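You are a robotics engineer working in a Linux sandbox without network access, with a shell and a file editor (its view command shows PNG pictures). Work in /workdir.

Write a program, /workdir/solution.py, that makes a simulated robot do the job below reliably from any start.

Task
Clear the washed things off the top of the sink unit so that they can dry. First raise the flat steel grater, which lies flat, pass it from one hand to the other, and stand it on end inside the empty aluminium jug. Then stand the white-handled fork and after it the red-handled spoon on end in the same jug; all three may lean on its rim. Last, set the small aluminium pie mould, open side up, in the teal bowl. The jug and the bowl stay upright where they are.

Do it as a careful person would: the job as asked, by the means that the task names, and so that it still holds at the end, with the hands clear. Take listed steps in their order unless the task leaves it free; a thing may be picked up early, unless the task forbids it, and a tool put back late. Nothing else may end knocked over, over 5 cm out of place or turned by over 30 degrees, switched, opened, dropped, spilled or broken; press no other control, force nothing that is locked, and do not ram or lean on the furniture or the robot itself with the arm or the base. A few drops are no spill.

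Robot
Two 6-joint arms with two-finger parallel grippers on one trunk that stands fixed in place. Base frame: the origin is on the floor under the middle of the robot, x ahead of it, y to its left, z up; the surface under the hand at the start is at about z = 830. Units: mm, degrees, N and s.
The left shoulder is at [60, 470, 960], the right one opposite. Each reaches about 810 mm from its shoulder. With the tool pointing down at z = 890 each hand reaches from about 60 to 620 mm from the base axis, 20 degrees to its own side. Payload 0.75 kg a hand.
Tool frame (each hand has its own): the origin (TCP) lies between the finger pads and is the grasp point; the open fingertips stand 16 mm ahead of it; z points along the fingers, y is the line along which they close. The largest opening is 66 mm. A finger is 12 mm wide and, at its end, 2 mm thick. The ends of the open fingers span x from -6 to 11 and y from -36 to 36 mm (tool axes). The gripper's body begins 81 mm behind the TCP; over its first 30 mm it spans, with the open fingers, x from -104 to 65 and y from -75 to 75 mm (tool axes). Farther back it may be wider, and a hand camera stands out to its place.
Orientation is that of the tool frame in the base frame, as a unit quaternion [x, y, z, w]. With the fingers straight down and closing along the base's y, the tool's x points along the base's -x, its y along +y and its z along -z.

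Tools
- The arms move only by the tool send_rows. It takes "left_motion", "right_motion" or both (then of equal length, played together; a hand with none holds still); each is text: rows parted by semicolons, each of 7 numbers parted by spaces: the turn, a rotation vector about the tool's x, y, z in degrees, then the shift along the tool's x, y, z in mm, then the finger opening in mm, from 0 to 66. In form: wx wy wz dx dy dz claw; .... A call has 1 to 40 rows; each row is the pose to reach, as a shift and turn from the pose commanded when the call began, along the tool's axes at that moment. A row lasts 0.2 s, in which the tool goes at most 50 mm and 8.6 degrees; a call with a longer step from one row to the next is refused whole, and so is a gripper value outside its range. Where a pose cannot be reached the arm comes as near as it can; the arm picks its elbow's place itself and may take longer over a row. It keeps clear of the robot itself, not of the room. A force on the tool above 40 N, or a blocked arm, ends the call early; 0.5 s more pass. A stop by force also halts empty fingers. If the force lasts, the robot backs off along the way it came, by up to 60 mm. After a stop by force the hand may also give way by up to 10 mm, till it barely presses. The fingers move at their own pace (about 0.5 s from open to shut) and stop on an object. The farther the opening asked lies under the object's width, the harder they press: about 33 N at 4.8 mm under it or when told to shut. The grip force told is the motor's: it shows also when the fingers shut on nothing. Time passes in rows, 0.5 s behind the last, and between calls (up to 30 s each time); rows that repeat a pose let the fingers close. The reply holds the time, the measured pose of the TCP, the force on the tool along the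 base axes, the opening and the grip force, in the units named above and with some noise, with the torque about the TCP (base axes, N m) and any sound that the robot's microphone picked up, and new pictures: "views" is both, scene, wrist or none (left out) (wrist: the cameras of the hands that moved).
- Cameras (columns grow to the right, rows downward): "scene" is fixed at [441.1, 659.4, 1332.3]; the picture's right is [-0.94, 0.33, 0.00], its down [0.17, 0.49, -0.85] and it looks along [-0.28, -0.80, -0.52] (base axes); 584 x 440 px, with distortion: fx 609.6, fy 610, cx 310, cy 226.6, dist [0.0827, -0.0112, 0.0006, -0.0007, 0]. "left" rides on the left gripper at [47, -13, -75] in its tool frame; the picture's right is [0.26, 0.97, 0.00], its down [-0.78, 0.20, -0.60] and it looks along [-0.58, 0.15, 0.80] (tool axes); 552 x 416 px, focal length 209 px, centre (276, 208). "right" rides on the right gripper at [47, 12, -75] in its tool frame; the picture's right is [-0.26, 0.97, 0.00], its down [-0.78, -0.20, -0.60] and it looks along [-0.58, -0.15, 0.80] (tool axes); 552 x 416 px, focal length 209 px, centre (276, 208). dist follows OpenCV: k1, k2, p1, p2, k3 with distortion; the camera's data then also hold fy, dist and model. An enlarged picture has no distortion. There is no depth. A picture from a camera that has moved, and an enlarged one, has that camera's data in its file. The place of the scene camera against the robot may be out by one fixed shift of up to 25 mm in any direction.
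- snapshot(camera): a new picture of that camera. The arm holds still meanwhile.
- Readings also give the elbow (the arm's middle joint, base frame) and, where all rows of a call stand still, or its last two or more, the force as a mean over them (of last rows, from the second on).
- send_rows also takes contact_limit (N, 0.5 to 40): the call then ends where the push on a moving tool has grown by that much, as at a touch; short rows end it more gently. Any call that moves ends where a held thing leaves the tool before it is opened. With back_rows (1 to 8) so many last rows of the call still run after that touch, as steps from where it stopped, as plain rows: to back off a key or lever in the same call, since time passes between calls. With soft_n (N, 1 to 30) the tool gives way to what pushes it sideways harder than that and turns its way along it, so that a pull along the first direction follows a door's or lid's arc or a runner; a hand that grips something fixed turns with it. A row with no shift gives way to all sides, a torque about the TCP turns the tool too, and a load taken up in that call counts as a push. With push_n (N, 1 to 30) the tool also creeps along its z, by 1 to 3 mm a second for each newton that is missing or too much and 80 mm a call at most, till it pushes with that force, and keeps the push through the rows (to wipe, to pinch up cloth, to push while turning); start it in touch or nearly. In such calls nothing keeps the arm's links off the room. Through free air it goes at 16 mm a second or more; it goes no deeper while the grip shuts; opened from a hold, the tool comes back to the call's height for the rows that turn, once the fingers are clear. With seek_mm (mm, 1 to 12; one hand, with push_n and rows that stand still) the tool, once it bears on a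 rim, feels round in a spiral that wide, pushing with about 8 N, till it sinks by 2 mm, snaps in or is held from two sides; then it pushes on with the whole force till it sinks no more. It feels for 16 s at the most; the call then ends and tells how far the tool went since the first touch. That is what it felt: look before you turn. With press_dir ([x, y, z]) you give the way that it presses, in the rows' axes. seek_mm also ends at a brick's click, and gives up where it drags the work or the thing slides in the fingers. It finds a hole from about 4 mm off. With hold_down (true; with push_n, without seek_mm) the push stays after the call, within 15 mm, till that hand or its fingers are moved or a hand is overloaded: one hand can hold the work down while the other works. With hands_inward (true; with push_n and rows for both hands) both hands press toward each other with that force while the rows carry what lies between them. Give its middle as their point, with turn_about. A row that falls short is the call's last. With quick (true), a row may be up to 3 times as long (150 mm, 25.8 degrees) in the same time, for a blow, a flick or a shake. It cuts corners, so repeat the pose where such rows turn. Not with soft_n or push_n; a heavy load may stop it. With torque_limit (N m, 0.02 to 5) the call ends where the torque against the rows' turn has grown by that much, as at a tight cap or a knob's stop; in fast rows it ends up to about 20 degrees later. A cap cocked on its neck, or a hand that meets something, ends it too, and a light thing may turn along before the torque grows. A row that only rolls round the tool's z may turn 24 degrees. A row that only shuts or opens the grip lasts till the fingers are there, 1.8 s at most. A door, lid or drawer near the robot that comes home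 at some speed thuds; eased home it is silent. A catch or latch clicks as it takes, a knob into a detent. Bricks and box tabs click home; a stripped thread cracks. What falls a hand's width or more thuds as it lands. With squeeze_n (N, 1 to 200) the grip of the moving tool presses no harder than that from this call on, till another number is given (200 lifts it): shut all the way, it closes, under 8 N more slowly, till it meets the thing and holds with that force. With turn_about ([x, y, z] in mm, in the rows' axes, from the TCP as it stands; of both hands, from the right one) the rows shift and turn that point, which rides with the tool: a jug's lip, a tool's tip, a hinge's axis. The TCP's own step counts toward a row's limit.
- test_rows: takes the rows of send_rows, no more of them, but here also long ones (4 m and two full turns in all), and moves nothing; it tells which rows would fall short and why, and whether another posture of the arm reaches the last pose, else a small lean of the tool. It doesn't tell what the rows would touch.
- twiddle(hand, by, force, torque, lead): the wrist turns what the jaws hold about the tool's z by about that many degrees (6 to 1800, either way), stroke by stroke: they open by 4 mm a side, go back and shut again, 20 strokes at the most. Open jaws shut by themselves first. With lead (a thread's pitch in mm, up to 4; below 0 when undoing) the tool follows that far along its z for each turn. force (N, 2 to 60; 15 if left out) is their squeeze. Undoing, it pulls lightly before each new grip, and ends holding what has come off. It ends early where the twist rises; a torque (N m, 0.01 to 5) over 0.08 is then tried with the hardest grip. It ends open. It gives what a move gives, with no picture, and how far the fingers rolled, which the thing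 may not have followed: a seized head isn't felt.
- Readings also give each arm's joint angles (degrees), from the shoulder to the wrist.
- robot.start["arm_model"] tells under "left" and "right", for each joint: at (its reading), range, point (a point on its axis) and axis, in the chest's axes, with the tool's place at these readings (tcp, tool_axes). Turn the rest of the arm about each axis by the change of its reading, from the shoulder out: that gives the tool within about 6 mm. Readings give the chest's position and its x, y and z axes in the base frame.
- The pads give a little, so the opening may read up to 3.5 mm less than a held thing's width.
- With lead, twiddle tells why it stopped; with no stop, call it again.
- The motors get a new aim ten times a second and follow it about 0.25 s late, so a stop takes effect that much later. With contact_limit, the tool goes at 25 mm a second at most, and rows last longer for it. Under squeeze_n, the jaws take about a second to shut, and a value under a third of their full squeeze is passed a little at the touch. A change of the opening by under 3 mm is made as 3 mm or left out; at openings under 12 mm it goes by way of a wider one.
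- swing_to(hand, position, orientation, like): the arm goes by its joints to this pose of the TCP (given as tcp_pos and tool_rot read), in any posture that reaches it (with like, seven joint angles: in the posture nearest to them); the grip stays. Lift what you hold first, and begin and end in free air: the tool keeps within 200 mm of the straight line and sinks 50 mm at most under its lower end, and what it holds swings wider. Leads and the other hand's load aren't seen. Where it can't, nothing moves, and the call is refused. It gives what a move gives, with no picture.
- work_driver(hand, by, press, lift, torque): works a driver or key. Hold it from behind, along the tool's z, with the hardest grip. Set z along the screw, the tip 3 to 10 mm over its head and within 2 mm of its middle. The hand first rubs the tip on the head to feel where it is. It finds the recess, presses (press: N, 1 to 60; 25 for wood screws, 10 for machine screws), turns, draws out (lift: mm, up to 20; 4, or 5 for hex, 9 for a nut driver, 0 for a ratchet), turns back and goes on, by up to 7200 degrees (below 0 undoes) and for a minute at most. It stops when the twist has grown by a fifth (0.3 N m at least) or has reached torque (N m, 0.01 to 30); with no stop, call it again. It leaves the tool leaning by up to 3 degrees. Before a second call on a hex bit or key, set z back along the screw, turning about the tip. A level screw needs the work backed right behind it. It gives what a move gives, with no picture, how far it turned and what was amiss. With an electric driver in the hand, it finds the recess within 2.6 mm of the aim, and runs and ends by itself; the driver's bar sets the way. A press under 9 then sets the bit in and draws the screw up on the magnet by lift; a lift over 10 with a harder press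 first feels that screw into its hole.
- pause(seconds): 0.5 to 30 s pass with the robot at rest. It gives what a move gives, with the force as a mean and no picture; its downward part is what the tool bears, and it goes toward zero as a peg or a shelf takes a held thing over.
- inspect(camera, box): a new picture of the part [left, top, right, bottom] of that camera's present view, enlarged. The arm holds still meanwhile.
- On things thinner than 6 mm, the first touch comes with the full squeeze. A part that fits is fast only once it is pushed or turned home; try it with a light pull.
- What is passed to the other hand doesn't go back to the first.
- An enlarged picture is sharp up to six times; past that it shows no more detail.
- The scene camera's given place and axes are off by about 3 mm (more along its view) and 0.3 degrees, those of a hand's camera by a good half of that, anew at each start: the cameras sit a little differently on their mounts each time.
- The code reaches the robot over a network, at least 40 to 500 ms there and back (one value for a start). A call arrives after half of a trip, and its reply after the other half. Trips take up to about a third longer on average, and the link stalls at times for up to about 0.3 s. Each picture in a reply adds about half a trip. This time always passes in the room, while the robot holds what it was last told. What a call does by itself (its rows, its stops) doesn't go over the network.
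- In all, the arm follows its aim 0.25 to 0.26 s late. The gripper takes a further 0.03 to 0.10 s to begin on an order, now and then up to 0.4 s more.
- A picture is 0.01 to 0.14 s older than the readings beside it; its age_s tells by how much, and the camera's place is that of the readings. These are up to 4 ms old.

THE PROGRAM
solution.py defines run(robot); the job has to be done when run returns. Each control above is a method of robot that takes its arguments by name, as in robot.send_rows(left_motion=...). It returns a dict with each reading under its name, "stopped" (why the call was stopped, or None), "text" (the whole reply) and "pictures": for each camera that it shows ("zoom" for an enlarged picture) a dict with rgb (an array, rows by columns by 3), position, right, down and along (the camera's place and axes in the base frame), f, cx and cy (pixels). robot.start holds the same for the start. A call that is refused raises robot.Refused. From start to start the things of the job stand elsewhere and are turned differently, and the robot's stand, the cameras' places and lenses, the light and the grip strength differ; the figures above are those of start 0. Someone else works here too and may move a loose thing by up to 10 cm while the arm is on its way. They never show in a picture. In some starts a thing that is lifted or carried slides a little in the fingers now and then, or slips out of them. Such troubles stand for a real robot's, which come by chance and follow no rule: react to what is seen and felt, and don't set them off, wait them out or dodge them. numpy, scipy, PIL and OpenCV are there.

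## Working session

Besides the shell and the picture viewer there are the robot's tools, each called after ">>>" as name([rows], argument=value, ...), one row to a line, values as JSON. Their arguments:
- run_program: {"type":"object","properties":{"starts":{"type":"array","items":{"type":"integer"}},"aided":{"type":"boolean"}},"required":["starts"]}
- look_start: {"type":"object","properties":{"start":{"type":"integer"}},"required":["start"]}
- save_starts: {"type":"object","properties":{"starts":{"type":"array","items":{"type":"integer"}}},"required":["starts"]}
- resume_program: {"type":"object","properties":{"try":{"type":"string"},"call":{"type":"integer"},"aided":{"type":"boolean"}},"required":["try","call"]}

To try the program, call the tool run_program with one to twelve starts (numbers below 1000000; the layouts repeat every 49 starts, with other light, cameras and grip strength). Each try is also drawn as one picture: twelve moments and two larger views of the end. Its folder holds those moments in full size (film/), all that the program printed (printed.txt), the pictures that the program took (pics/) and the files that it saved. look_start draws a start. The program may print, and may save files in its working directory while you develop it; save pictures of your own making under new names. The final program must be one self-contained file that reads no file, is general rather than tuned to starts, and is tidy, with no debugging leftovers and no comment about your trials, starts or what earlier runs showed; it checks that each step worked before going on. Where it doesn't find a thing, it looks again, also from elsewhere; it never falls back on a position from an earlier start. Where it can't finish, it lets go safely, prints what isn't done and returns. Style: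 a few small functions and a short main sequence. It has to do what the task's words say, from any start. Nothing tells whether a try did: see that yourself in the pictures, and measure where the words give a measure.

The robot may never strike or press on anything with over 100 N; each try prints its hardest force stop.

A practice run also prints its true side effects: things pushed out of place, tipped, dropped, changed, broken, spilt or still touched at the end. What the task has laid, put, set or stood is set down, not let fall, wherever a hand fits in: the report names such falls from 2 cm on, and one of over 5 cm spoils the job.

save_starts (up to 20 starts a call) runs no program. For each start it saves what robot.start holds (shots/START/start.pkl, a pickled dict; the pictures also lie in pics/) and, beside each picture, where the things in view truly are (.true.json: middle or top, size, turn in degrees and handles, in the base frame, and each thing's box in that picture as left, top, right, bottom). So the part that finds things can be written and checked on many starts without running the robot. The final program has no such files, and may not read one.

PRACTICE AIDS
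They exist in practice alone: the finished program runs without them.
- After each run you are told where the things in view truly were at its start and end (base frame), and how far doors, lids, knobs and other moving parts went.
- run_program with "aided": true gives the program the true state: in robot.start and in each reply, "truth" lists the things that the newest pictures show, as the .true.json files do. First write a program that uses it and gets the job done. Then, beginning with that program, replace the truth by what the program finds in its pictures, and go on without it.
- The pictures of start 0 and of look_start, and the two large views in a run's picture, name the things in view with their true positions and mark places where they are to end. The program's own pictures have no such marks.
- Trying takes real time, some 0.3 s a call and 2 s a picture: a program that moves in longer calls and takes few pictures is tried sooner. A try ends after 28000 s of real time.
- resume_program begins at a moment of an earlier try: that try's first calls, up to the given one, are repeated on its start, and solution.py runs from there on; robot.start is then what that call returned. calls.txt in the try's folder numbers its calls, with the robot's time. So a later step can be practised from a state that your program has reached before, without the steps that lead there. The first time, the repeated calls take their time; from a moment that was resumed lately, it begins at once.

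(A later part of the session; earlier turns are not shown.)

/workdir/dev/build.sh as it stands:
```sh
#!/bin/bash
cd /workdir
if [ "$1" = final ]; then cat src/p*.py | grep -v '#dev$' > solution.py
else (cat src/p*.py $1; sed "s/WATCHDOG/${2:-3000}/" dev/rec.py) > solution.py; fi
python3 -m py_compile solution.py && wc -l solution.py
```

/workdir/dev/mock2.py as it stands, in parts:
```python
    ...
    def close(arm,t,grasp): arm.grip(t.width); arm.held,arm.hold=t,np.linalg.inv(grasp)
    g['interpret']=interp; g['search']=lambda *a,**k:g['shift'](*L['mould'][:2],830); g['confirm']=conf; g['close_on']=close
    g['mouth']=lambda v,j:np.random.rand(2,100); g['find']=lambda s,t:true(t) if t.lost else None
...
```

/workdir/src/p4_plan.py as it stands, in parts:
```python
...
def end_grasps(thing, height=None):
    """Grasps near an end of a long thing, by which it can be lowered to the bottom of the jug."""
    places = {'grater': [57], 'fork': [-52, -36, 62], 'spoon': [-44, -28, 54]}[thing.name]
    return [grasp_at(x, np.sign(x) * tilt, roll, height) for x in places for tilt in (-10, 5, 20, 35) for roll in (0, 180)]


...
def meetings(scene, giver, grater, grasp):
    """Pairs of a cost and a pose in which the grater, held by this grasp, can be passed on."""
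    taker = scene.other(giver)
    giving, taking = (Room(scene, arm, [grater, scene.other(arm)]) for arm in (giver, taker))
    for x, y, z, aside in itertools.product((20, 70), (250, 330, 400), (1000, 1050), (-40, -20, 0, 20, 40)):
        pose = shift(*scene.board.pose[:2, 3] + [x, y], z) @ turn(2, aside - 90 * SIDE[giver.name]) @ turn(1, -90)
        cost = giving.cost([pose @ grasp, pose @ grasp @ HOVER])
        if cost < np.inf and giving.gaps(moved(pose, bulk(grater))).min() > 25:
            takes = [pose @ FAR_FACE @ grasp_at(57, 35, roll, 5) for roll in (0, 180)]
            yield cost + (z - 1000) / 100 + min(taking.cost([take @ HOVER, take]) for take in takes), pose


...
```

```bash
cd /workdir; for r in runs/013_*; do echo $r; grep -E "true grater|step|gap grater" $r/log.txt | awk '/change grater/{exit} {print}' | grep -vE "age [1-9]" | sed -E 's/\[[0-9]+ t[0-9]+\]//; s/ +true grater age 0//' | head -16 | cut -c1-130 | tail -12; done 2>&1 | head -70
```

```text
runs/013_start10
 [414.0, 82.0, 874.0] yaw -90.0 tilt 89 z [867.0, 880.0] est-true [-1.5, 5.3, 1.4]
 [321.0, 69.0, 1020.0] yaw -41.0 tilt 2 z [938.0, 1102.0] est-true [-0.6, 5.7, -6.5]
 gap grater 44.0
 [323.0, 69.0, 1022.0] yaw -41.0 tilt 2 z [939.0, 1104.0] est-true [-2.6, 5.7, -8.5]
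 [376.0, -28.0, 1068.0] yaw -91.0 tilt 8 z [986.0, 1151.0] est-true [-0.3, 5.2, -6.7]
 step 30 [-1.4, -0.6, 1.3]
 step 18 [1.0, -0.4, 0.4]
 step 10 [0.9, 0.6, -0.8]
 step 4 [-0.0, -1.4, 0.2]
 step -2 [-0.5, 0.4, 0.3]
 step -8 [0.3, 1.6, 1.6]
 [385.0, -26.0, 916.0] yaw -91.0 tilt 9 z [834.0, 998.0] est-true [0.1, 4.5, -6.9]
runs/013_start12
 [416.0, 81.0, 874.0] yaw -90.0 tilt 89 z [868.0, 881.0] est-true [-13.2, 1.9, 0.4]
 [321.0, 74.0, 1010.0] yaw -41.0 tilt 1 z [927.0, 1092.0] est-true [-4.7, -2.0, 9.3]
 gap grater 45.5
 [322.0, 75.0, 1011.0] yaw -41.0 tilt 1 z [928.0, 1093.0] est-true [-5.7, -3.0, 8.3]
 [332.0, -59.0, 1045.0] yaw -91.0 tilt 9 z [963.0, 1126.0] est-true [-2.5, -1.5, 6.0]
 step 30 [0.7, -2.1, 5.5]
 step 18 [0.5, -0.1, -0.1]
 step 10 [-1.7, 0.6, -0.0]
 step 4 [1.2, 0.3, 2.8]
 step -2 [3.1, 0.9, 8.1]
 [343.0, -61.0, 915.0] yaw -91.0 tilt 11 z [834.0, 997.0] est-true [-2.1, -0.7, 6.3]
 [344.0, -61.0, 915.0] yaw -90.0 tilt 12 z [834.0, 997.0] est-true [-3.1, -0.7, 6.3]
runs/013_start13
 [417.0, 35.0, 869.0] yaw -90.0 tilt 90 z [863.0, 876.0] est-true [0.3, 0.7, -0.0]
 [317.0, 26.0, 1012.0] yaw 0.0 tilt 0 z [929.0, 1094.0] est-true [4.5, -1.0, 2.7]
 gap grater 46.8
 [319.0, 28.0, 1012.0] yaw 0.0 tilt 1 z [930.0, 1094.0] est-true [2.5, -3.0, 2.7]
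 [328.0, -118.0, 1051.0] yaw -110.0 tilt 10 z [969.0, 1133.0] est-true [2.6, 0.7, 3.6]
 step 30 [2.3, -3.1, 0.0]
 step 18 [-0.2, 1.2, 0.4]
 step 10 [-0.3, -0.3, 0.7]
 step 4 [-0.1, 0.2, 0.3]
 step -2 [1.6, 0.6, 5.7]
 [337.0, -120.0, 916.0] yaw -110.0 tilt 11 z [834.0, 997.0] est-true [3.1, -1.1, 2.8]
 [338.0, -119.0, 915.0] yaw -109.0 tilt 11 z [834.0, 997.0] est-true [2.1, -2.1, 3.8]
runs/013_start14
 [467.0, 81.0, 867.0] yaw -90.0 tilt 89 z [860.0, 873.0] est-true [4.6, 1.6, 1.6]
 [369.0, -10.0, 1020.0] yaw 0.0 tilt 1 z [938.0, 1102.0] est-true [0.9, 4.9, 1.3]
 gap grater 43.9
 [370.0, -9.0, 1018.0] yaw 0.0 tilt 1 z [936.0, 1101.0] est-true [-0.1, 3.9, 3.3]
 [381.0, -92.0, 1050.0] yaw -130.0 tilt 8 z [968.0, 1132.0] est-true [5.2, -4.4, 2.1]
 step 30 [0.6, -0.7, 1.3]
 step 18 [0.3, -0.6, -0.1]
 step 10 [0.2, -0.8, -0.1]
 step 4 [0.5, -0.2, -0.3]
 step -2 [2.3, -0.3, 4.4]
 [391.0, -98.0, 916.0] yaw -130.0 tilt 9 z [834.0, 998.0] est-true [5.4, -5.1, 2.0]
 [395.0, -101.0, 915.0] yaw -125.0 tilt 15 z [834.0, 995.0] est-true [1.4, -2.1, 3.0]
runs/013_start16
 [415.0, 32.0, 871.0] yaw -90.0 tilt 89 z [865.0, 878.0] est-true [-2.3, 5.7, 0.8]
 [320.0, 23.0, 1010.0] yaw -1.0 tilt 1 z [928.0, 1092.0] est-true [5.6, 4.0, 8.1]
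 gap grater 45.4
 [322.0, 25.0, 1010.0] yaw 0.0 tilt 1 z [928.0, 1092.0] est-true [3.6, 2.0, 8.1]
 [380.0, -130.0, 1050.0] yaw -110.0 tilt 10 z [968.0, 1132.0] est-true [7.3, 3.1, 8.8]
 step 30 [1.1, -2.5, 0.6]
 step 18 [0.2, -0.4, -1.1]
 step 10 [-0.2, 0.1, -0.1]
 step 4 [0.5, 0.4, 5.2]
 [387.0, -133.0, 916.0] yaw -110.0 tilt 10 z [834.0, 997.0] est-true [8.3, 2.0, 8.3]
 [390.0, -135.0, 915.0] yaw -110.0 tilt 13 z [834.0, 996.0] est-true [5.3, 4.0, 9.3]
 step 30 [1.4, -1.4, 2.8]
runs/013_start6
 [414.0, 82.0, 870.0] yaw -90.0 tilt 89 z [863.0, 878.0] est-true [6.6, 5.4, 1.6]
 [321.0, 72.0, 1013.0] yaw -1.0 tilt 1 z [931.0, 1096.0] est-true [7.2, 6.0, 1.9]
 gap grater 45.0
 [322.0, 74.0, 1014.0] yaw -1.0 tilt 1 z [932.0, 1096.0] est-true [6.2, 4.0, 0.9]
```

```bash
cd /workdir; sed -i "s/'grater': \[57\]/'grater': [59]/; s/grasp_at(57, 35/grasp_at(59, 35/" src/p4_plan.py; sed -i "s/g\['confirm'\]=conf;/g['confirm']=conf; g['confirm_hold']=lambda *a:None;/" dev/mock2.py; dev/build.sh; export OMP_NUM_THREADS=1; (SLIP=0.04 timeout 300 python3 dev/mock2.py 3 20 | tail -12) & timeout 300 python3 dev/mock2.py 1 2 | tail; wait
```

```text
1083 solution.py
Trouble: the fork slipped out of the left hand
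Trouble: the spoon slipped out of the right hand
All put away.
3 calls 108 22s
Trouble: the fork slipped out of the left hand
All put away.
20 calls 112 20s
All put away.
1 calls 118 23s
All put away.
2 calls 117 19s
```

>>> run_program(starts=[0,1,3,4,5,6,8,11,17,20,30,34], aided=true)

```text
start 0: the program ran to its end; ended at 456 s after 155 calls; force stops 0; side effects: none; picture: runs/014_start0/film.png
truly, at the start (base frame, mm): flat grater middle [418.0, 80.0, 835.0], turned -90.0 degrees; fork middle [331.0, 183.0, 833.0], turned 177.0 degrees; spoon middle [336.0, -170.0, 834.0], turned 0.0 degrees; pie mould middle [272.0, -284.0, 842.0], turned 31.0 degrees; bowl middle [313.0, -468.0, 855.0], turned 165.0 degrees; aluminium jug middle [365.0, -39.0, 888.0], turned -151.0 degrees; pepper jar middle [530.0, -280.0, 1155.0], turned -100.0 degrees; palm jar middle [530.0, -350.0, 1150.0], turned -40.0 degrees; paprika jar middle [530.0, -180.0, 1175.0], turned -160.0 degrees; lid middle [530.0, -220.0, 965.0], turned -160.0 degrees; lid middle [410.0, -260.0, 856.0], turned -90.0 degrees; lid middle [530.0, -335.0, 955.0], turned -100.0 degrees; cumin jar middle [530.0, -430.0, 1145.0], turned 20.0 degrees; kettle switch middle [486.0, -2.0, 868.0], turned to 0.0 degrees (shut 0.0, open 14.0); food tub middle [410.0, -260.0, 844.0], turned -90.0 degrees; lid middle [530.0, -445.0, 975.0], turned -40.0 degrees
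truly, at the end (base frame, mm): flat grater middle [401.0, -39.0, 914.0], turned -111.0 degrees; caneco top [381.0, -30.0, 834.0], turned -151.0 degrees; fork middle [359.0, -4.0, 924.0], turned -45.0 degrees; spoon middle [351.0, -44.0, 919.0], turned 25.0 degrees; pie mould middle [315.0, -468.0, 846.0], turned 31.0 degrees; bowl middle [315.0, -467.0, 855.0], turned 165.0 degrees; cumin jar middle [530.0, -430.0, 1145.0], turned 20.0 degrees; palm jar middle [530.0, -350.0, 1150.0], turned -40.0 degrees; pepper jar middle [530.0, -280.0, 1155.0], turned -100.0 degrees; lid middle [530.0, -445.0, 975.0], turned -40.0 degrees; lid middle [530.0, -335.0, 955.0], turned -100.0 degrees; lid middle [410.0, -260.0, 856.0], turned -90.0 degrees; food tub middle [410.0, -260.0, 844.0], turned -90.0 degrees; lid middle [530.0, -220.0, 965.0], turned -160.0 degrees; paprika jar middle [530.0, -180.0, 1175.0], turned -160.0 degrees; guava jar middle [530.0, -335.0, 894.0], turned -100.0 degrees
truly, parts that move: kettle switch turns from 0 (shut) to 14 (open) degrees: 0 at the start, 0 to 0 on the way, 0 at the end; kettle lid turns from 0 (shut) to 82 (open) degrees: -0 at the start, -0 to -0 on the way, -0 at the end; kitchen tap lever turns from 0 (shut) to 90 (open) degrees: 0 at the start, 0 to 0 on the way, 0 at the end; top black drawer slides from 0 (shut) to 336 (open) mm: 0 at the start, 0 to 0 on the way, 0 at the end
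All put away.

start 1: the program ran to its end; ended at 456 s after 157 calls; force stops 0; side effects: none; picture: runs/014_start1/film.png
truly, at the start (base frame, mm): flat grater middle [468.0, 80.0, 835.0], turned -90.0 degrees; caneco top [352.0, -38.0, 834.0], turned -171.0 degrees; fork middle [430.0, 182.0, 833.0], turned 149.0 degrees; spoon middle [380.0, -169.0, 834.0], turned 176.0 degrees; pie mould middle [308.0, -237.0, 842.0], turned -178.0 degrees; bowl middle [399.0, -441.0, 855.0], turned -91.0 degrees; aluminium jug middle [334.0, -41.0, 888.0], turned -171.0 degrees; pepper jar middle [580.0, -280.0, 1155.0], turned -100.0 degrees; palm jar middle [580.0, -350.0, 1150.0], turned -40.0 degrees; paprika jar middle [580.0, -180.0, 1175.0], turned -160.0 degrees; cumin jar middle [580.0, -430.0, 1145.0], turned 20.0 degrees; lid middle [460.0, -260.0, 856.0], turned -90.0 degrees; lid middle [580.0, -335.0, 955.0], turned -100.0 degrees; lid middle [580.0, -220.0, 965.0], turned -160.0 degrees; food tub middle [460.0, -260.0, 844.0], turned -90.0 degrees; lid middle [580.0, -445.0, 975.0], turned -40.0 degrees
truly, at the end (base frame, mm): flat grater middle [374.0, -39.0, 915.0], turned -91.0 degrees; caneco top [351.0, -39.0, 834.0], turned -172.0 degrees; fork middle [323.0, -18.0, 925.0], turned -36.0 degrees; spoon middle [328.0, -62.0, 918.0], turned 53.0 degrees; pie mould middle [402.0, -440.0, 846.0], turned -118.0 degrees; bowl middle [401.0, -439.0, 855.0], turned -91.0 degrees; cumin jar middle [580.0, -430.0, 1145.0], turned 20.0 degrees; palm jar middle [580.0, -350.0, 1150.0], turned -40.0 degrees; pepper jar middle [580.0, -280.0, 1155.0], turned -100.0 degrees; lid middle [580.0, -445.0, 975.0], turned -40.0 degrees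; lid middle [460.0, -260.0, 856.0], turned -90.0 degrees; lid middle [580.0, -335.0, 955.0], turned -100.0 degrees; food tub middle [460.0, -260.0, 844.0], turned -90.0 degrees; paprika jar middle [580.0, -180.0, 1175.0], turned -160.0 degrees; lid middle [580.0, -220.0, 965.0], turned -160.0 degrees; guava jar middle [580.0, -335.0, 894.0], turned -100.0 degrees
truly, parts that move: kettle switch turns from 0 (shut) to 14 (open) degrees: 0 at the start, 0 to 0 on the way, 0 at the end; kettle lid turns from 0 (shut) to 82 (open) degrees: -0 at the start, -0 to -0 on the way, -0 at the end; top black drawer slides from 0 (shut) to 336 (open) mm: 0 at the start, 0 to 0 on the way, 0 at the end
All put away.

start 3: the program ran to its end; ended at 897 s after 295 calls; force stops 0; side effects: mould tipped; mould was dropped, not set down; pie mould was let fall 100 cm into its place; picture: runs/014_start3/film.png
truly, at the start (base frame, mm): flat grater middle [468.0, 80.0, 835.0], turned -90.0 degrees; caneco top [373.0, -44.0, 834.0], turned 18.0 degrees; fork middle [420.0, 182.0, 833.0], turned -176.0 degrees; spoon middle [386.0, -170.0, 834.0], turned 0.0 degrees; pie mould middle [342.0, -249.0, 842.0], turned -143.0 degrees; bowl middle [396.0, -421.0, 855.0], turned -21.0 degrees; aluminium jug middle [390.0, -39.0, 888.0], turned 18.0 degrees; lid middle [460.0, -260.0, 856.0], turned -90.0 degrees; pepper jar middle [580.0, -280.0, 1155.0], turned -100.0 degrees; lid middle [580.0, -220.0, 965.0], turned -160.0 degrees; food tub middle [460.0, -260.0, 844.0], turned -90.0 degrees; paprika jar middle [580.0, -180.0, 1175.0], turned -160.0 degrees; palm jar middle [580.0, -350.0, 1150.0], turned -40.0 degrees; lid middle [580.0, -335.0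, 955.0], turned -100.0 degrees; chillies jar middle [580.0, -220.0, 899.0], turned -160.0 degrees; cumin jar middle [580.0, -430.0, 1145.0], turned 20.0 degrees
truly, at the end (base frame, mm): flat grater middle [397.0, -44.0, 915.0], turned -88.0 degrees; caneco top [373.0, -44.0, 834.0], turned 18.0 degrees; fork middle [344.0, -31.0, 922.0], turned -27.0 degrees; spoon middle [358.0, -74.0, 919.0], turned 67.0 degrees; pie mould middle [175.0, -433.0, 12.0], turned -50.0 degrees; bowl middle [396.0, -421.0, 855.0], turned -21.0 degrees; cumin jar middle [580.0, -430.0, 1145.0], turned 20.0 degrees; palm jar middle [580.0, -350.0, 1150.0], turned -40.0 degrees; pepper jar middle [580.0, -280.0, 1155.0], turned -100.0 degrees; lid middle [580.0, -445.0, 975.0], turned -40.0 degrees; lid middle [460.0, -260.0, 856.0], turned -90.0 degrees; lid middle [580.0, -335.0, 955.0], turned -100.0 degrees; food tub middle [460.0, -260.0, 844.0], turned -90.0 degrees; lid middle [580.0, -220.0, 965.0], turned -160.0 degrees; paprika jar middle [580.0, -180.0, 1175.0], turned -160.0 degrees; pasta jar middle [580.0, -445.0, 904.0], turned -40.0 degrees
truly, parts that move: kettle switch turns from 0 (shut) to 14 (open) degrees: 0 at the start, 0 to 0 on the way, 0 at the end; kettle lid turns from 0 (shut) to 82 (open) degrees: -0 at the start, -0 to -0 on the way, -0 at the end; top black drawer slides from 0 (shut) to 336 (open) mm: 0 at the start, 0 to 0 on the way, 0 at the end
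Trouble: the grater slipped out of the left hand
Trouble: the fork is not where it should be
Trouble: the bowl is not where it should be
Trouble: the bowl is nowhere to be seen
Trouble: the bowl is nowhere to be seen
Trouble: the mould slipped out of the right hand
Trouble: the mould is not where it should be
Trouble: the mould is nowhere to be seen
Not put away: mould

start 4: the program ran to its end; ended at 488 s after 172 calls; force stops 0; side effects: none; picture: runs/014_start4/film.png
truly, at the start (base frame, mm): flat grater middle [468.0, 80.0, 835.0], turned -90.0 degrees; fork middle [392.0, 160.0, 833.0], turned 177.0 degrees; spoon middle [386.0, -170.0, 834.0], turned 0.0 degrees; pie mould middle [319.0, -251.0, 842.0], turned 16.0 degrees; bowl middle [345.0, -397.0, 855.0], turned -108.0 degrees; palm jar middle [580.0, -350.0, 1150.0], turned -40.0 degrees; pepper jar middle [580.0, -280.0, 1155.0], turned -100.0 degrees; aluminium jug middle [359.0, -82.0, 888.0], turned -1.0 degrees; lid middle [580.0, -335.0, 955.0], turned -100.0 degrees; lid middle [580.0, -220.0, 965.0], turned -160.0 degrees; lid middle [460.0, -260.0, 856.0], turned -90.0 degrees; cumin jar middle [580.0, -430.0, 1145.0], turned 20.0 degrees; lid middle [580.0, -445.0, 975.0], turned -40.0 degrees; food tub middle [460.0, -260.0, 844.0], turned -90.0 degrees; paprika jar middle [580.0, -180.0, 1175.0], turned -160.0 degrees; guava jar middle [580.0, -335.0, 894.0], turned -100.0 degrees
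truly, at the end (base frame, mm): flat grater middle [362.0, -83.0, 914.0], turned -92.0 degrees; caneco top [341.0, -82.0, 834.0], turned -1.0 degrees; fork middle [316.0, -60.0, 925.0], turned 129.0 degrees; spoon middle [311.0, -97.0, 919.0], turned 31.0 degrees; pie mould middle [340.0, -396.0, 846.0], turned -43.0 degrees; bowl middle [345.0, -398.0, 855.0], turned -106.0 degrees; cumin jar middle [580.0, -430.0, 1145.0], turned 20.0 degrees; palm jar middle [580.0, -350.0, 1150.0], turned -40.0 degrees; pepper jar middle [580.0, -280.0, 1155.0], turned -100.0 degrees; lid middle [580.0, -445.0, 975.0], turned -40.0 degrees; lid middle [460.0, -260.0, 856.0], turned -90.0 degrees; lid middle [580.0, -335.0, 955.0], turned -100.0 degrees; food tub middle [460.0, -260.0, 844.0], turned -90.0 degrees; paprika jar middle [580.0, -180.0, 1175.0], turned -160.0 degrees; lid middle [580.0, -220.0, 965.0], turned -160.0 degrees; guava jar middle [580.0, -335.0, 894.0], turned -100.0 degrees
truly, parts that move: kettle switch turns from 0 (shut) to 14 (open) degrees: 0 at the start, 0 to 0 on the way, 0 at the end; kettle lid turns from 0 (shut) to 82 (open) degrees: -0 at the start, -0 to -0 on the way, -0 at the end; top black drawer slides from 0 (shut) to 336 (open) mm: 0 at the start, 0 to 0 on the way, 0 at the end
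Trouble: the fork is not where it should be
All put away.

start 5: the program ran to its end; ended at 556 s after 178 calls; force stops 0; side effects: none; picture: runs/014_start5/film.png
truly, at the start (base frame, mm): flat grater middle [418.0, 30.0, 835.0], turned -90.0 degrees; caneco top [336.0, -106.0, 834.0], turned 16.0 degrees; fork middle [362.0, 86.0, 833.0], turned -1.0 degrees; spoon middle [367.0, -207.0, 834.0], turned -172.0 degrees; pie mould middle [258.0, -380.0, 842.0], turned -13.0 degrees; bowl middle [379.0, -530.0, 855.0], turned -75.0 degrees; palm jar middle [530.0, -400.0, 1150.0], turned -40.0 degrees; cumin jar middle [530.0, -480.0, 1145.0], turned 20.0 degrees; lid middle [530.0, -385.0, 955.0], turned -100.0 degrees; lid middle [530.0, -495.0, 975.0], turned -40.0 degrees; pepper jar middle [530.0, -330.0, 1155.0], turned -100.0 degrees; lid middle [410.0, -310.0, 856.0], turned -90.0 degrees; lid middle [530.0, -270.0, 965.0], turned -160.0 degrees; guava jar middle [530.0, -385.0, 894.0], turned -100.0 degrees; food tub middle [410.0, -310.0, 844.0], turned -90.0 degrees; pasta jar middle [530.0, -495.0, 904.0], turned -40.0 degrees
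truly, at the end (base frame, mm): flat grater middle [357.0, -108.0, 914.0], turned -99.0 degrees; caneco top [336.0, -106.0, 834.0], turned 16.0 degrees; fork middle [313.0, -77.0, 926.0], turned -67.0 degrees; spoon middle [301.0, -111.0, 919.0], turned 20.0 degrees; pie mould middle [373.0, -515.0, 846.0], turned 120.0 degrees; bowl middle [376.0, -523.0, 855.0], turned -73.0 degrees; palm jar middle [530.0, -400.0, 1150.0], turned -40.0 degrees; pepper jar middle [530.0, -330.0, 1155.0], turned -100.0 degrees; cumin jar middle [530.0, -480.0, 1145.0], turned 20.0 degrees; lid middle [410.0, -310.0, 856.0], turned -90.0 degrees; lid middle [530.0, -385.0, 955.0], turned -100.0 degrees; lid middle [530.0, -495.0, 975.0], turned -40.0 degrees; paprika jar middle [530.0, -230.0, 1175.0], turned -160.0 degrees; food tub middle [410.0, -310.0, 844.0], turned -90.0 degrees; lid middle [530.0, -270.0, 965.0], turned -160.0 degrees; guava jar middle [530.0, -385.0, 894.0], turned -100.0 degrees
truly, parts that move: kettle lid turns from 0 (shut) to 82 (open) degrees: -0 at the start, -0 to -0 on the way, -0 at the end; kettle switch turns from 0 (shut) to 14 (open) degrees: 0 at the start, 0 to 0 on the way, 0 at the end; kitchen tap lever turns from 0 (shut) to 90 (open) degrees: 0 at the start, 0 to 0 on the way, 0 at the end; top black drawer slides from 0 (shut) to 336 (open) mm: 0 at the start, 0 to 0 on the way, 0 at the end
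Trouble: the spoon is not where it should be
Trouble: the mould is not where it should be
All put away.

start 6: the program ran to its end; ended at 515 s after 158 calls; force stops 0; side effects: none; picture: runs/014_start6/film.png
truly, at the start (base frame, mm): flat grater middle [418.0, 80.0, 835.0], turned -90.0 degrees; caneco top [357.0, -25.0, 834.0], turned -28.0 degrees; fork middle [342.0, 157.0, 833.0], turned 4.0 degrees; spoon middle [330.0, -145.0, 834.0], turned -178.0 degrees; pie mould middle [269.0, -254.0, 842.0], turned 170.0 degrees; bowl middle [298.0, -434.0, 855.0], turned -97.0 degrees; aluminium jug middle [373.0, -33.0, 888.0], turned -28.0 degrees; pepper jar middle [530.0, -280.0, 1155.0], turned -100.0 degrees; kettle switch middle [486.0, -2.0, 868.0], turned to 0.0 degrees (shut 0.0, open 14.0); paprika jar middle [530.0, -180.0, 1175.0], turned -160.0 degrees; lid middle [530.0, -220.0, 965.0], turned -160.0 degrees; palm jar middle [530.0, -350.0, 1150.0], turned -40.0 degrees; lid middle [410.0, -260.0, 856.0], turned -90.0 degrees; kettle lid middle [595.0, 13.0, 1045.0], turned to -0.0 degrees (shut 0.0, open 82.0); lid middle [530.0, -335.0, 955.0], turned -100.0 degrees; food tub middle [410.0, -260.0, 844.0], turned -90.0 degrees
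truly, at the end (base frame, mm): flat grater middle [384.0, -24.0, 916.0], turned -91.0 degrees; caneco top [357.0, -25.0, 834.0], turned -28.0 degrees; fork middle [337.0, 4.0, 925.0], turned -62.0 degrees; spoon middle [328.0, -39.0, 918.0], turned 26.0 degrees; pie mould middle [295.0, -437.0, 846.0], turned -118.0 degrees; bowl middle [295.0, -437.0, 855.0], turned -96.0 degrees; cumin jar middle [530.0, -430.0, 1145.0], turned 20.0 degrees; palm jar middle [530.0, -350.0, 1150.0], turned -40.0 degrees; pepper jar middle [530.0, -280.0, 1155.0], turned -100.0 degrees; lid middle [530.0, -445.0, 975.0], turned -40.0 degrees; lid middle [530.0, -335.0, 955.0], turned -100.0 degrees; lid middle [410.0, -260.0, 856.0], turned -90.0 degrees; food tub middle [410.0, -260.0, 844.0], turned -90.0 degrees; lid middle [530.0, -220.0, 965.0], turned -160.0 degrees; paprika jar middle [530.0, -180.0, 1175.0], turned -160.0 degrees; pasta jar middle [530.0, -445.0, 904.0], turned -40.0 degrees
truly, parts that move: kettle switch turns from 0 (shut) to 14 (open) degrees: 0 at the start, 0 to 0 on the way, 0 at the end; kettle lid turns from 0 (shut) to 82 (open) degrees: -0 at the start, -0 to -0 on the way, -0 at the end; top black drawer slides from 0 (shut) to 336 (open) mm: 0 at the start, 0 to 0 on the way, 0 at the end
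All put away.

start 8: the program ran to its end; ended at 456 s after 157 calls; force stops 0; side effects: none; picture: runs/014_start8/film.png
truly, at the start (base frame, mm): flat grater middle [418.0, 80.0, 835.0], turned -90.0 degrees; caneco top [312.0, -39.0, 834.0], turned -3.0 degrees; fork middle [375.0, 181.0, 833.0], turned -149.0 degrees; spoon middle [368.0, -167.0, 834.0], turned 164.0 degrees; pie mould middle [289.0, -285.0, 842.0], turned -89.0 degrees; bowl middle [324.0, -483.0, 855.0], turned 117.0 degrees; aluminium jug middle [330.0, -40.0, 888.0], turned -3.0 degrees; paprika jar middle [530.0, -180.0, 1175.0], turned -160.0 degrees; pepper jar middle [530.0, -280.0, 1155.0], turned -100.0 degrees; kettle switch middle [486.0, -2.0, 868.0], turned to 0.0 degrees (shut 0.0, open 14.0); palm jar middle [530.0, -350.0, 1150.0], turned -40.0 degrees; lid middle [530.0, -220.0, 965.0], turned -160.0 degrees; lid middle [410.0, -260.0, 856.0], turned -90.0 degrees; kettle lid middle [595.0, 13.0, 1045.0], turned to -0.0 degrees (shut 0.0, open 82.0); cumin jar middle [530.0, -430.0, 1145.0], turned 20.0 degrees; food tub middle [410.0, -260.0, 844.0], turned -90.0 degrees
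truly, at the end (base frame, mm): flat grater middle [334.0, -40.0, 914.0], turned -90.0 degrees; caneco top [312.0, -39.0, 834.0], turned -4.0 degrees; fork middle [287.0, -14.0, 925.0], turned -49.0 degrees; spoon middle [287.0, -63.0, 919.0], turned -139.0 degrees; pie mould middle [325.0, -480.0, 846.0], turned 129.0 degrees; bowl middle [325.0, -480.0, 855.0], turned 116.0 degrees; cumin jar middle [530.0, -430.0, 1145.0], turned 20.0 degrees; palm jar middle [530.0, -350.0, 1150.0], turned -40.0 degrees; pepper jar middle [530.0, -280.0, 1155.0], turned -100.0 degrees; lid middle [530.0, -445.0, 975.0], turned -40.0 degrees; lid middle [530.0, -335.0, 955.0], turned -100.0 degrees; lid middle [410.0, -260.0, 856.0], turned -90.0 degrees; food tub middle [410.0, -260.0, 844.0], turned -90.0 degrees; paprika jar middle [530.0, -180.0, 1175.0], turned -160.0 degrees; lid middle [530.0, -220.0, 965.0], turned -160.0 degrees; guava jar middle [530.0, -335.0, 894.0], turned -100.0 degrees
truly, parts that move: kettle switch turns from 0 (shut) to 14 (open) degrees: 0 at the start, 0 to 0 on the way, 0 at the end; kettle lid turns from 0 (shut) to 82 (open) degrees: -0 at the start, -0 to -0 on the way, -0 at the end; kitchen tap lever turns from 0 (shut) to 90 (open) degrees: 0 at the start, 0 to 0 on the way, 0 at the end; top black drawer slides from 0 (shut) to 336 (open) mm: 0 at the start, 0 to 0 on the way, 0 at the end
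All put away.

start 11: the program ran to its end; ended at 448 s after 148 calls; force stops 0; side effects: none; picture: runs/014_start11/film.png
truly, at the start (base frame, mm): flat grater middle [418.0, 80.0, 835.0], turned -90.0 degrees; fork middle [290.0, 143.0, 833.0], turned -101.0 degrees; spoon middle [336.0, -170.0, 834.0], turned 0.0 degrees; pie mould middle [264.0, -254.0, 842.0], turned 0.0 degrees; bowl middle [371.0, -418.0, 855.0], turned -105.0 degrees; aluminium jug middle [365.0, -58.0, 888.0], turned 53.0 degrees; pepper jar middle [530.0, -280.0, 1155.0], turned -100.0 degrees; palm jar middle [530.0, -350.0, 1150.0], turned -40.0 degrees; paprika jar middle [530.0, -180.0, 1175.0], turned -160.0 degrees; cumin jar middle [530.0, -430.0, 1145.0], turned 20.0 degrees; lid middle [530.0, -335.0, 955.0], turned -100.0 degrees; lid middle [530.0, -220.0, 965.0], turned -160.0 degrees; kettle switch middle [486.0, -2.0, 868.0], turned to 0.0 degrees (shut 0.0, open 14.0); lid middle [410.0, -260.0, 856.0], turned -90.0 degrees; lid middle [530.0, -445.0, 975.0], turned -40.0 degrees; food tub middle [410.0, -260.0, 844.0], turned -90.0 degrees
truly, at the end (base frame, mm): flat grater middle [378.0, -71.0, 916.0], turned -91.0 degrees; caneco top [354.0, -72.0, 834.0], turned 53.0 degrees; fork middle [359.0, 118.0, 833.0], turned -114.0 degrees; spoon middle [325.0, -86.0, 918.0], turned 34.0 degrees; pie mould middle [366.0, -419.0, 846.0], turned 38.0 degrees; bowl middle [366.0, -420.0, 855.0], turned -107.0 degrees; cumin jar middle [530.0, -430.0, 1145.0], turned 20.0 degrees; palm jar middle [530.0, -350.0, 1150.0], turned -40.0 degrees; pepper jar middle [530.0, -280.0, 1155.0], turned -100.0 degrees; lid middle [530.0, -445.0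, 975.0], turned -40.0 degrees; lid middle [530.0, -335.0, 955.0], turned -100.0 degrees; lid middle [410.0, -260.0, 856.0], turned -90.0 degrees; food tub middle [410.0, -260.0, 844.0], turned -90.0 degrees; paprika jar middle [530.0, -180.0, 1175.0], turned -160.0 degrees; lid middle [530.0, -220.0, 965.0], turned -160.0 degrees; guava jar middle [530.0, -335.0, 894.0], turned -100.0 degrees
truly, parts that move: kettle switch turns from 0 (shut) to 14 (open) degrees: 0 at the start, 0 to 0 on the way, 0 at the end; kettle lid turns from 0 (shut) to 82 (open) degrees: -0 at the start, -0 to -0 on the way, -0 at the end; top black drawer slides from 0 (shut) to 336 (open) mm: 0 at the start, 0 to 0 on the way, 0 at the end
Trouble: the fork slipped out of the left hand
All put away.

start 17: the program ran to its end; ended at 419 s after 146 calls; force stops 0; side effects: none; picture: runs/014_start17/film.png
truly, at the start (base frame, mm): flat grater middle [418.0, 80.0, 835.0], turned -90.0 degrees; fork middle [365.0, 170.0, 833.0], turned 162.0 degrees; spoon middle [269.0, -99.0, 834.0], turned 88.0 degrees; pie mould middle [263.0, -316.0, 842.0], turned 121.0 degrees; bowl middle [303.0, -448.0, 855.0], turned 88.0 degrees; aluminium jug middle [386.0, -102.0, 888.0], turned -87.0 degrees; pepper jar middle [530.0, -280.0, 1155.0], turned -100.0 degrees; kettle switch middle [486.0, -2.0, 868.0], turned to 0.0 degrees (shut 0.0, open 14.0); palm jar middle [530.0, -350.0, 1150.0], turned -40.0 degrees; paprika jar middle [530.0, -180.0, 1175.0], turned -160.0 degrees; cumin jar middle [530.0, -430.0, 1145.0], turned 20.0 degrees; lid middle [530.0, -335.0, 955.0], turned -100.0 degrees; lid middle [530.0, -220.0, 965.0], turned -160.0 degrees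; kettle lid middle [595.0, 13.0, 1045.0], turned to -0.0 degrees (shut 0.0, open 82.0); lid middle [410.0, -260.0, 856.0], turned -90.0 degrees; kettle middle [585.0, -13.0, 944.0], turned -110.0 degrees
truly, at the end (base frame, mm): flat grater middle [409.0, -85.0, 915.0], turned -91.0 degrees; caneco top [385.0, -84.0, 834.0], turned -87.0 degrees; fork middle [357.0, -71.0, 921.0], turned -23.0 degrees; spoon middle [266.0, -101.0, 834.0], turned 86.0 degrees; pie mould middle [317.0, -447.0, 846.0], turned -65.0 degrees; bowl middle [308.0, -447.0, 855.0], turned 87.0 degrees; cumin jar middle [530.0, -430.0, 1145.0], turned 20.0 degrees; palm jar middle [530.0, -350.0, 1150.0], turned -40.0 degrees; pepper jar middle [530.0, -280.0, 1155.0], turned -100.0 degrees; lid middle [530.0, -445.0, 975.0], turned -40.0 degrees; lid middle [530.0, -335.0, 955.0], turned -100.0 degrees; lid middle [410.0, -260.0, 856.0], turned -90.0 degrees; food tub middle [410.0, -260.0, 844.0], turned -90.0 degrees; lid middle [530.0, -220.0, 965.0], turned -160.0 degrees; paprika jar middle [530.0, -180.0, 1175.0], turned -160.0 degrees; guava jar middle [530.0, -335.0, 894.0], turned -100.0 degrees
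truly, parts that move: kettle switch turns from 0 (shut) to 14 (open) degrees: 0 at the start, 0 to 0 on the way, 0 at the end; kettle lid turns from 0 (shut) to 82 (open) degrees: -0 at the start, -0 to -0 on the way, -0 at the end
Trouble: the spoon slipped out of the right hand
All put away.

start 20: the program ran to its end; ended at 580 s after 171 calls; force stops 0; side effects: none; picture: runs/014_start20/film.png
truly, at the start (base frame, mm): flat grater middle [418.0, 80.0, 835.0], turned -90.0 degrees; caneco top [381.0, -85.0, 834.0], turned -177.0 degrees; fork middle [365.0, 189.0, 833.0], turned -14.0 degrees; spoon middle [356.0, -178.0, 834.0], turned -172.0 degrees; pie mould middle [298.0, -277.0, 842.0], turned 55.0 degrees; bowl middle [378.0, -413.0, 855.0], turned 173.0 degrees; aluminium jug middle [363.0, -86.0, 888.0], turned -177.0 degrees; kettle switch middle [486.0, -2.0, 868.0], turned to 0.0 degrees (shut 0.0, open 14.0); kettle lid middle [595.0, 13.0, 1045.0], turned to -0.0 degrees (shut 0.0, open 82.0); paprika jar middle [530.0, -180.0, 1175.0], turned -160.0 degrees; pepper jar middle [530.0, -280.0, 1155.0], turned -100.0 degrees; kettle middle [585.0, -13.0, 944.0], turned -110.0 degrees; palm jar middle [530.0, -350.0, 1150.0], turned -40.0 degrees; lid middle [530.0, -220.0, 965.0], turned -160.0 degrees; kettle base middle [596.0, 17.0, 841.0], turned -110.0 degrees; lid middle [410.0, -260.0, 856.0], turned -90.0 degrees
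truly, at the end (base frame, mm): flat grater middle [403.0, -93.0, 915.0], turned -109.0 degrees; caneco top [381.0, -85.0, 834.0], turned -178.0 degrees; fork middle [359.0, -62.0, 922.0], turned -42.0 degrees; spoon middle [388.0, -65.0, 912.0], turned 67.0 degrees; pie mould middle [366.0, -418.0, 846.0], turned 104.0 degrees; bowl middle [374.0, -415.0, 855.0], turned 173.0 degrees; cumin jar middle [530.0, -430.0, 1145.0], turned 20.0 degrees; palm jar middle [530.0, -350.0, 1150.0], turned -40.0 degrees; pepper jar middle [530.0, -280.0, 1155.0], turned -100.0 degrees; lid middle [530.0, -445.0, 975.0], turned -40.0 degrees; lid middle [530.0, -335.0, 955.0], turned -100.0 degrees; lid middle [410.0, -260.0, 856.0], turned -90.0 degrees; food tub middle [410.0, -260.0, 844.0], turned -90.0 degrees; paprika jar middle [530.0, -180.0, 1175.0], turned -160.0 degrees; lid middle [530.0, -220.0, 965.0], turned -160.0 degrees; guava jar middle [530.0, -335.0, 894.0], turned -100.0 degrees
truly, parts that move: kettle switch turns from 0 (shut) to 14 (open) degrees: 0 at the start, 0 to 0 on the way, 0 at the end; kettle lid turns from 0 (shut) to 82 (open) degrees: -0 at the start, -0 to -0 on the way, -0 at the end; top black drawer slides from 0 (shut) to 336 (open) mm: 0 at the start, 0 to 0 on the way, 0 at the end
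Trouble: the mould is not where it should be
All put away.

start 30: the program ran to its end; ended at 445 s after 153 calls; force stops 0; side effects: none; picture: runs/014_start30/film.png
truly, at the start (base frame, mm): flat grater middle [468.0, 80.0, 835.0], turned -90.0 degrees; caneco top [435.0, -28.0, 834.0], turned 173.0 degrees; fork middle [424.0, 182.0, 833.0], turned -10.0 degrees; spoon middle [417.0, -174.0, 834.0], turned 171.0 degrees; pie mould middle [334.0, -268.0, 842.0], turned -154.0 degrees; bowl middle [403.0, -457.0, 855.0], turned 171.0 degrees; aluminium jug middle [417.0, -26.0, 888.0], turned 173.0 degrees; pepper jar middle [580.0, -280.0, 1155.0], turned -100.0 degrees; palm jar middle [580.0, -350.0, 1150.0], turned -40.0 degrees; paprika jar middle [580.0, -180.0, 1175.0], turned -160.0 degrees; cumin jar middle [580.0, -430.0, 1145.0], turned 20.0 degrees; lid middle [460.0, -260.0, 856.0], turned -90.0 degrees; lid middle [580.0, -220.0, 965.0], turned -160.0 degrees; lid middle [580.0, -335.0, 955.0], turned -100.0 degrees; kettle switch middle [536.0, -2.0, 868.0], turned to 0.0 degrees (shut 0.0, open 14.0); food tub middle [460.0, -260.0, 844.0], turned -90.0 degrees
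truly, at the end (base frame, mm): flat grater middle [455.0, -27.0, 915.0], turned -82.0 degrees; caneco top [432.0, -31.0, 834.0], turned 173.0 degrees; fork middle [402.0, -16.0, 923.0], turned -22.0 degrees; spoon middle [420.0, -60.0, 918.0], turned -112.0 degrees; pie mould middle [401.0, -457.0, 846.0], turned -154.0 degrees; bowl middle [399.0, -456.0, 855.0], turned 172.0 degrees; cumin jar middle [580.0, -430.0, 1145.0], turned 20.0 degrees; palm jar middle [580.0, -350.0, 1150.0], turned -40.0 degrees; pepper jar middle [580.0, -280.0, 1155.0], turned -100.0 degrees; lid middle [580.0, -445.0, 975.0], turned -40.0 degrees; lid middle [460.0, -260.0, 856.0], turned -90.0 degrees; lid middle [580.0, -335.0, 955.0], turned -100.0 degrees; food tub middle [460.0, -260.0, 844.0], turned -90.0 degrees; paprika jar middle [580.0, -180.0, 1175.0], turned -160.0 degrees; lid middle [580.0, -220.0, 965.0], turned -160.0 degrees; guava jar middle [580.0, -335.0, 894.0], turned -100.0 degrees
truly, parts that move: kettle switch turns from 0 (shut) to 14 (open) degrees: 0 at the start, 0 to 0 on the way, 0 at the end; kettle lid turns from 0 (shut) to 82 (open) degrees: -0 at the start, -0 to -0 on the way, -0 at the end; top black drawer slides from 0 (shut) to 336 (open) mm: 0 at the start, 0 to 0 on the way, 0 at the end
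All put away.

start 34: the program ran to its end; ended at 595 s after 185 calls; force stops 0; side effects: none; picture: runs/014_start34/film.png
truly, at the start (base frame, mm): flat grater middle [418.0, 80.0, 835.0], turned -90.0 degrees; caneco top [308.0, -38.0, 834.0], turned -25.0 degrees; fork middle [427.0, 177.0, 833.0], turned 178.0 degrees; spoon middle [370.0, -165.0, 834.0], turned 171.0 degrees; pie mould middle [281.0, -250.0, 842.0], turned 146.0 degrees; bowl middle [310.0, -426.0, 855.0], turned -156.0 degrees; aluminium jug middle [324.0, -46.0, 888.0], turned -25.0 degrees; pepper jar middle [530.0, -280.0, 1155.0], turned -100.0 degrees; palm jar middle [530.0, -350.0, 1150.0], turned -40.0 degrees; cumin jar middle [530.0, -430.0, 1145.0], turned 20.0 degrees; paprika jar middle [530.0, -180.0, 1175.0], turned -160.0 degrees; lid middle [530.0, -335.0, 955.0], turned -100.0 degrees; lid middle [530.0, -220.0, 965.0], turned -160.0 degrees; kettle switch middle [486.0, -2.0, 868.0], turned to 0.0 degrees (shut 0.0, open 14.0); lid middle [410.0, -260.0, 856.0], turned -90.0 degrees; lid middle [530.0, -445.0, 975.0], turned -40.0 degrees
truly, at the end (base frame, mm): flat grater middle [331.0, -39.0, 915.0], turned -90.0 degrees; caneco top [308.0, -38.0, 834.0], turned -25.0 degrees; fork middle [284.0, -12.0, 925.0], turned -45.0 degrees; spoon middle [278.0, -54.0, 919.0], turned 31.0 degrees; pie mould middle [305.0, -423.0, 846.0], turned 109.0 degrees; bowl middle [307.0, -423.0, 855.0], turned -154.0 degrees; cumin jar middle [530.0, -430.0, 1145.0], turned 20.0 degrees; palm jar middle [530.0, -350.0, 1150.0], turned -40.0 degrees; pepper jar middle [530.0, -280.0, 1155.0], turned -100.0 degrees; lid middle [530.0, -445.0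, 975.0], turned -40.0 degrees; lid middle [530.0, -335.0, 955.0], turned -100.0 degrees; lid middle [410.0, -260.0, 856.0], turned -90.0 degrees; food tub middle [410.0, -260.0, 844.0], turned -90.0 degrees; lid middle [530.0, -220.0, 965.0], turned -160.0 degrees; paprika jar middle [530.0, -180.0, 1175.0], turned -160.0 degrees; guava jar middle [530.0, -335.0, 894.0], turned -100.0 degrees
truly, parts that move: kettle switch turns from 0 (shut) to 14 (open) degrees: 0 at the start, 0 to 0 on the way, 0 at the end; kettle lid turns from 0 (shut) to 82 (open) degrees: -0 at the start, -0 to -0 on the way, -0 at the end
Trouble: the spoon is not where it should be
Trouble: the spoon is not where it should be
All put away.
```

```bash
cd /workdir; for n in 11 17; do echo "== $n"; grep -B12 -A16 TROUBLE runs/014_start$n/log.txt | cut -c1-170; done
```

```text
== 11
[73 t250] cheapest take the fork 0.2
[73 t250] pick left [0.0, 160.0, 0.0, -36.0, 0.0, 17.8] [0.0, 0.0, 0.0, 0.0, 0.0, 0.0]
[75 t258] confirm fork 10.0 10.0 [-0.3, -2.8, -2.5]
[75 t258]   true fork age 0 [290.0, 143.0, 833.0] yaw -101.0 tilt 0 z [830.0, 837.0] est-true [-4.5, 3.3, 1.0]
[77 t262] confirm fork 10.0 10.0 [-0.2, 0.1, -1.7]
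[77 t262]   true fork age 0 [290.0, 143.0, 833.0] yaw -101.0 tilt 0 z [830.0, 837.0] est-true [-4.9, 0.5, 1.0]
[78 t265] touch [0.9, 2.3, 3.5]
[80 t269] gap fork 10.8
[82 t271]   true fork age 0 [287.0, 144.0, 877.0] yaw -101.0 tilt 0 z [874.0, 881.0] est-true [-3.8, 1.2, 2.8]
[82 t271] cheapest stand the fork in the jug 0.1
[82 t271] cheapest watch the jug 1.0
[85 t282] STOPPED stopped in row 16 (left hand): the held thing left the tool; the commanded pose is now the measured one
[85 t282] TROUBLE the fork slipped out of the left hand
[87 t282]   true jug age 0 [365.0, -58.0, 888.0] yaw 53.0 tilt 0 z [830.0, 945.0] est-true [-1.8, 3.6, 0.0]
[87 t282]   true bowl age 0 [371.0, -418.0, 855.0] yaw -105.0 tilt 0 z [830.0, 881.0] est-true [2.5, 3.3, 0.0]
[87 t282]   true grater age 0 [378.0, -71.0, 916.0] yaw -91.0 tilt 10 z [834.0, 997.0] est-true [-6.9, 3.8, 4.4]
[87 t282]   true fork age 0 [359.0, 118.0, 833.0] yaw -114.0 tilt 0 z [830.0, 837.0] est-true [-35.2, -30.7, 1.0]
[87 t282]   true spoon age 0 [336.0, -170.0, 834.0] yaw 0.0 tilt 0 z [830.0, 837.0] est-true [-0.5, 2.5, 0.0]
[87 t282]   true mould age 0 [264.0, -254.0, 842.0] yaw 0.0 tilt 0 z [830.0, 853.0] est-true [1.0, -1.0, 0.0]
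[90 t293] change fork 7.8
[90 t293]   true fork age 0 [359.0, 118.0, 833.0] yaw -114.0 tilt 0 z [830.0, 837.0] est-true [-35.2, -30.7, 1.0]
[90 t293]   true jug age 0 [365.0, -58.0, 888.0] yaw 53.0 tilt 0 z [830.0, 945.0] est-true [-1.8, 3.6, 0.0]
[91 t298] cheapest take the spoon 1.0
[91 t298] pick right [0.0, 160.0, 0.0, -44.0, 0.0, 17.8] [0.0, 0.0, 0.0, 0.0, 0.0, 0.0]
[93 t303] confirm spoon 10.0 10.0 [1.6, -0.7, -2.2]
[93 t303]   true spoon age 0 [336.0, -170.0, 834.0] yaw 0.0 tilt 0 z [830.0, 837.0] est-true [-0.5, 2.5, 0.0]
[95 t306] confirm spoon 10.0 10.0 [0.7, -0.2, -2.6]
[95 t306]   true spoon age 0 [336.0, -170.0, 834.0] yaw 0.0 tilt 0 z [830.0, 837.0] est-true [1.1, 1.9, 0.0]
[96 t310] touch [-0.5, 1.9, 1.8]
== 17
[102 t314] cheapest take the spoon 3.8
[102 t314] pick right [0.0, 160.0, 0.0, -44.0, 0.0, 17.8] [0.0, 0.0, 0.0, 0.0, 0.0, 0.0]
[104 t321] confirm spoon 10.0 10.0 [0.5, 3.0, -0.1]
[104 t321]   true spoon age 0 [269.0, -99.0, 834.0] yaw 88.0 tilt 0 z [830.0, 837.0] est-true [4.0, 0.1, 0.0]
[106 t324] confirm spoon 10.0 10.0 [0.6, 0.7, -1.3]
[106 t324]   true spoon age 0 [269.0, -99.0, 834.0] yaw 88.0 tilt 0 z [830.0, 837.0] est-true [4.6, 3.1, 0.0]
[107 t327] touch [1.4, -0.5, 2.4]
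[109 t330] gap spoon 10.9
[111 t333]   true spoon age 0 [266.0, -102.0, 878.0] yaw 88.0 tilt 1 z [874.0, 883.0] est-true [6.4, 5.0, 0.5]
[111 t333] cheapest stand the spoon in the jug 3.0
[111 t333] cheapest watch the jug 1.6
[114 t345] STOPPED stopped in row 5 (right hand): the held thing left the tool; the commanded pose is now the measured one
[114 t345] TROUBLE the spoon slipped out of the right hand
[116 t345]   true jug age 0 [386.0, -102.0, 888.0] yaw -87.0 tilt 0 z [830.0, 945.0] est-true [5.3, 2.7, 0.0]
[116 t345]   true bowl age 0 [303.0, -448.0, 855.0] yaw 88.0 tilt 0 z [830.0, 881.0] est-true [7.7, 0.6, 0.0]
[116 t345]   true grater age 0 [409.0, -85.0, 915.0] yaw -91.0 tilt 11 z [834.0, 997.0] est-true [1.5, 2.7, 1.5]
[116 t345]   true fork age 0 [357.0, -71.0, 921.0] yaw -23.0 tilt 109 z [833.0, 1010.0] est-true [3.5, 2.6, 3.8]
[116 t345]   true spoon age 0 [266.0, -101.0, 834.0] yaw 86.0 tilt 0 z [830.0, 837.0] est-true [7.6, 28.1, 0.0]
[116 t345]   true mould age 0 [263.0, -316.0, 842.0] yaw 121.0 tilt 0 z [830.0, 853.0] est-true [7.0, -1.5, 0.0]
[119 t353] change spoon 11.8
[119 t353]   true spoon age 0 [266.0, -101.0, 834.0] yaw 86.0 tilt 0 z [830.0, 837.0] est-true [7.6, 28.1, 0.0]
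[119 t353]   true jug age 0 [386.0, -102.0, 888.0] yaw -87.0 tilt 0 z [830.0, 945.0] est-true [5.3, 2.7, 0.0]
[120 t359] cheapest take the mould 0.1
[120 t359] pick right [173.3, -30.5, 22.8, 0.0, 0.0, 26.0] [0.0, 0.0, 0.0, 0.0, 0.0, 0.0]
[123 t369] confirm mould 9.4 9.5 [0.2, 2.7, 0.7]
[123 t369]   true mould age 0 [263.0, -316.0, 842.0] yaw 121.0 tilt 0 z [830.0, 853.0] est-true [7.0, -1.5, 0.0]
[125 t372] confirm mould 9.4 9.5 [-0.3, -0.5, 0.4]
[125 t372]   true mould age 0 [263.0, -316.0, 842.0] yaw 121.0 tilt 0 z [830.0, 853.0] est-true [7.2, 1.2, 0.0]
[128 t378] gap mould 58.2
```

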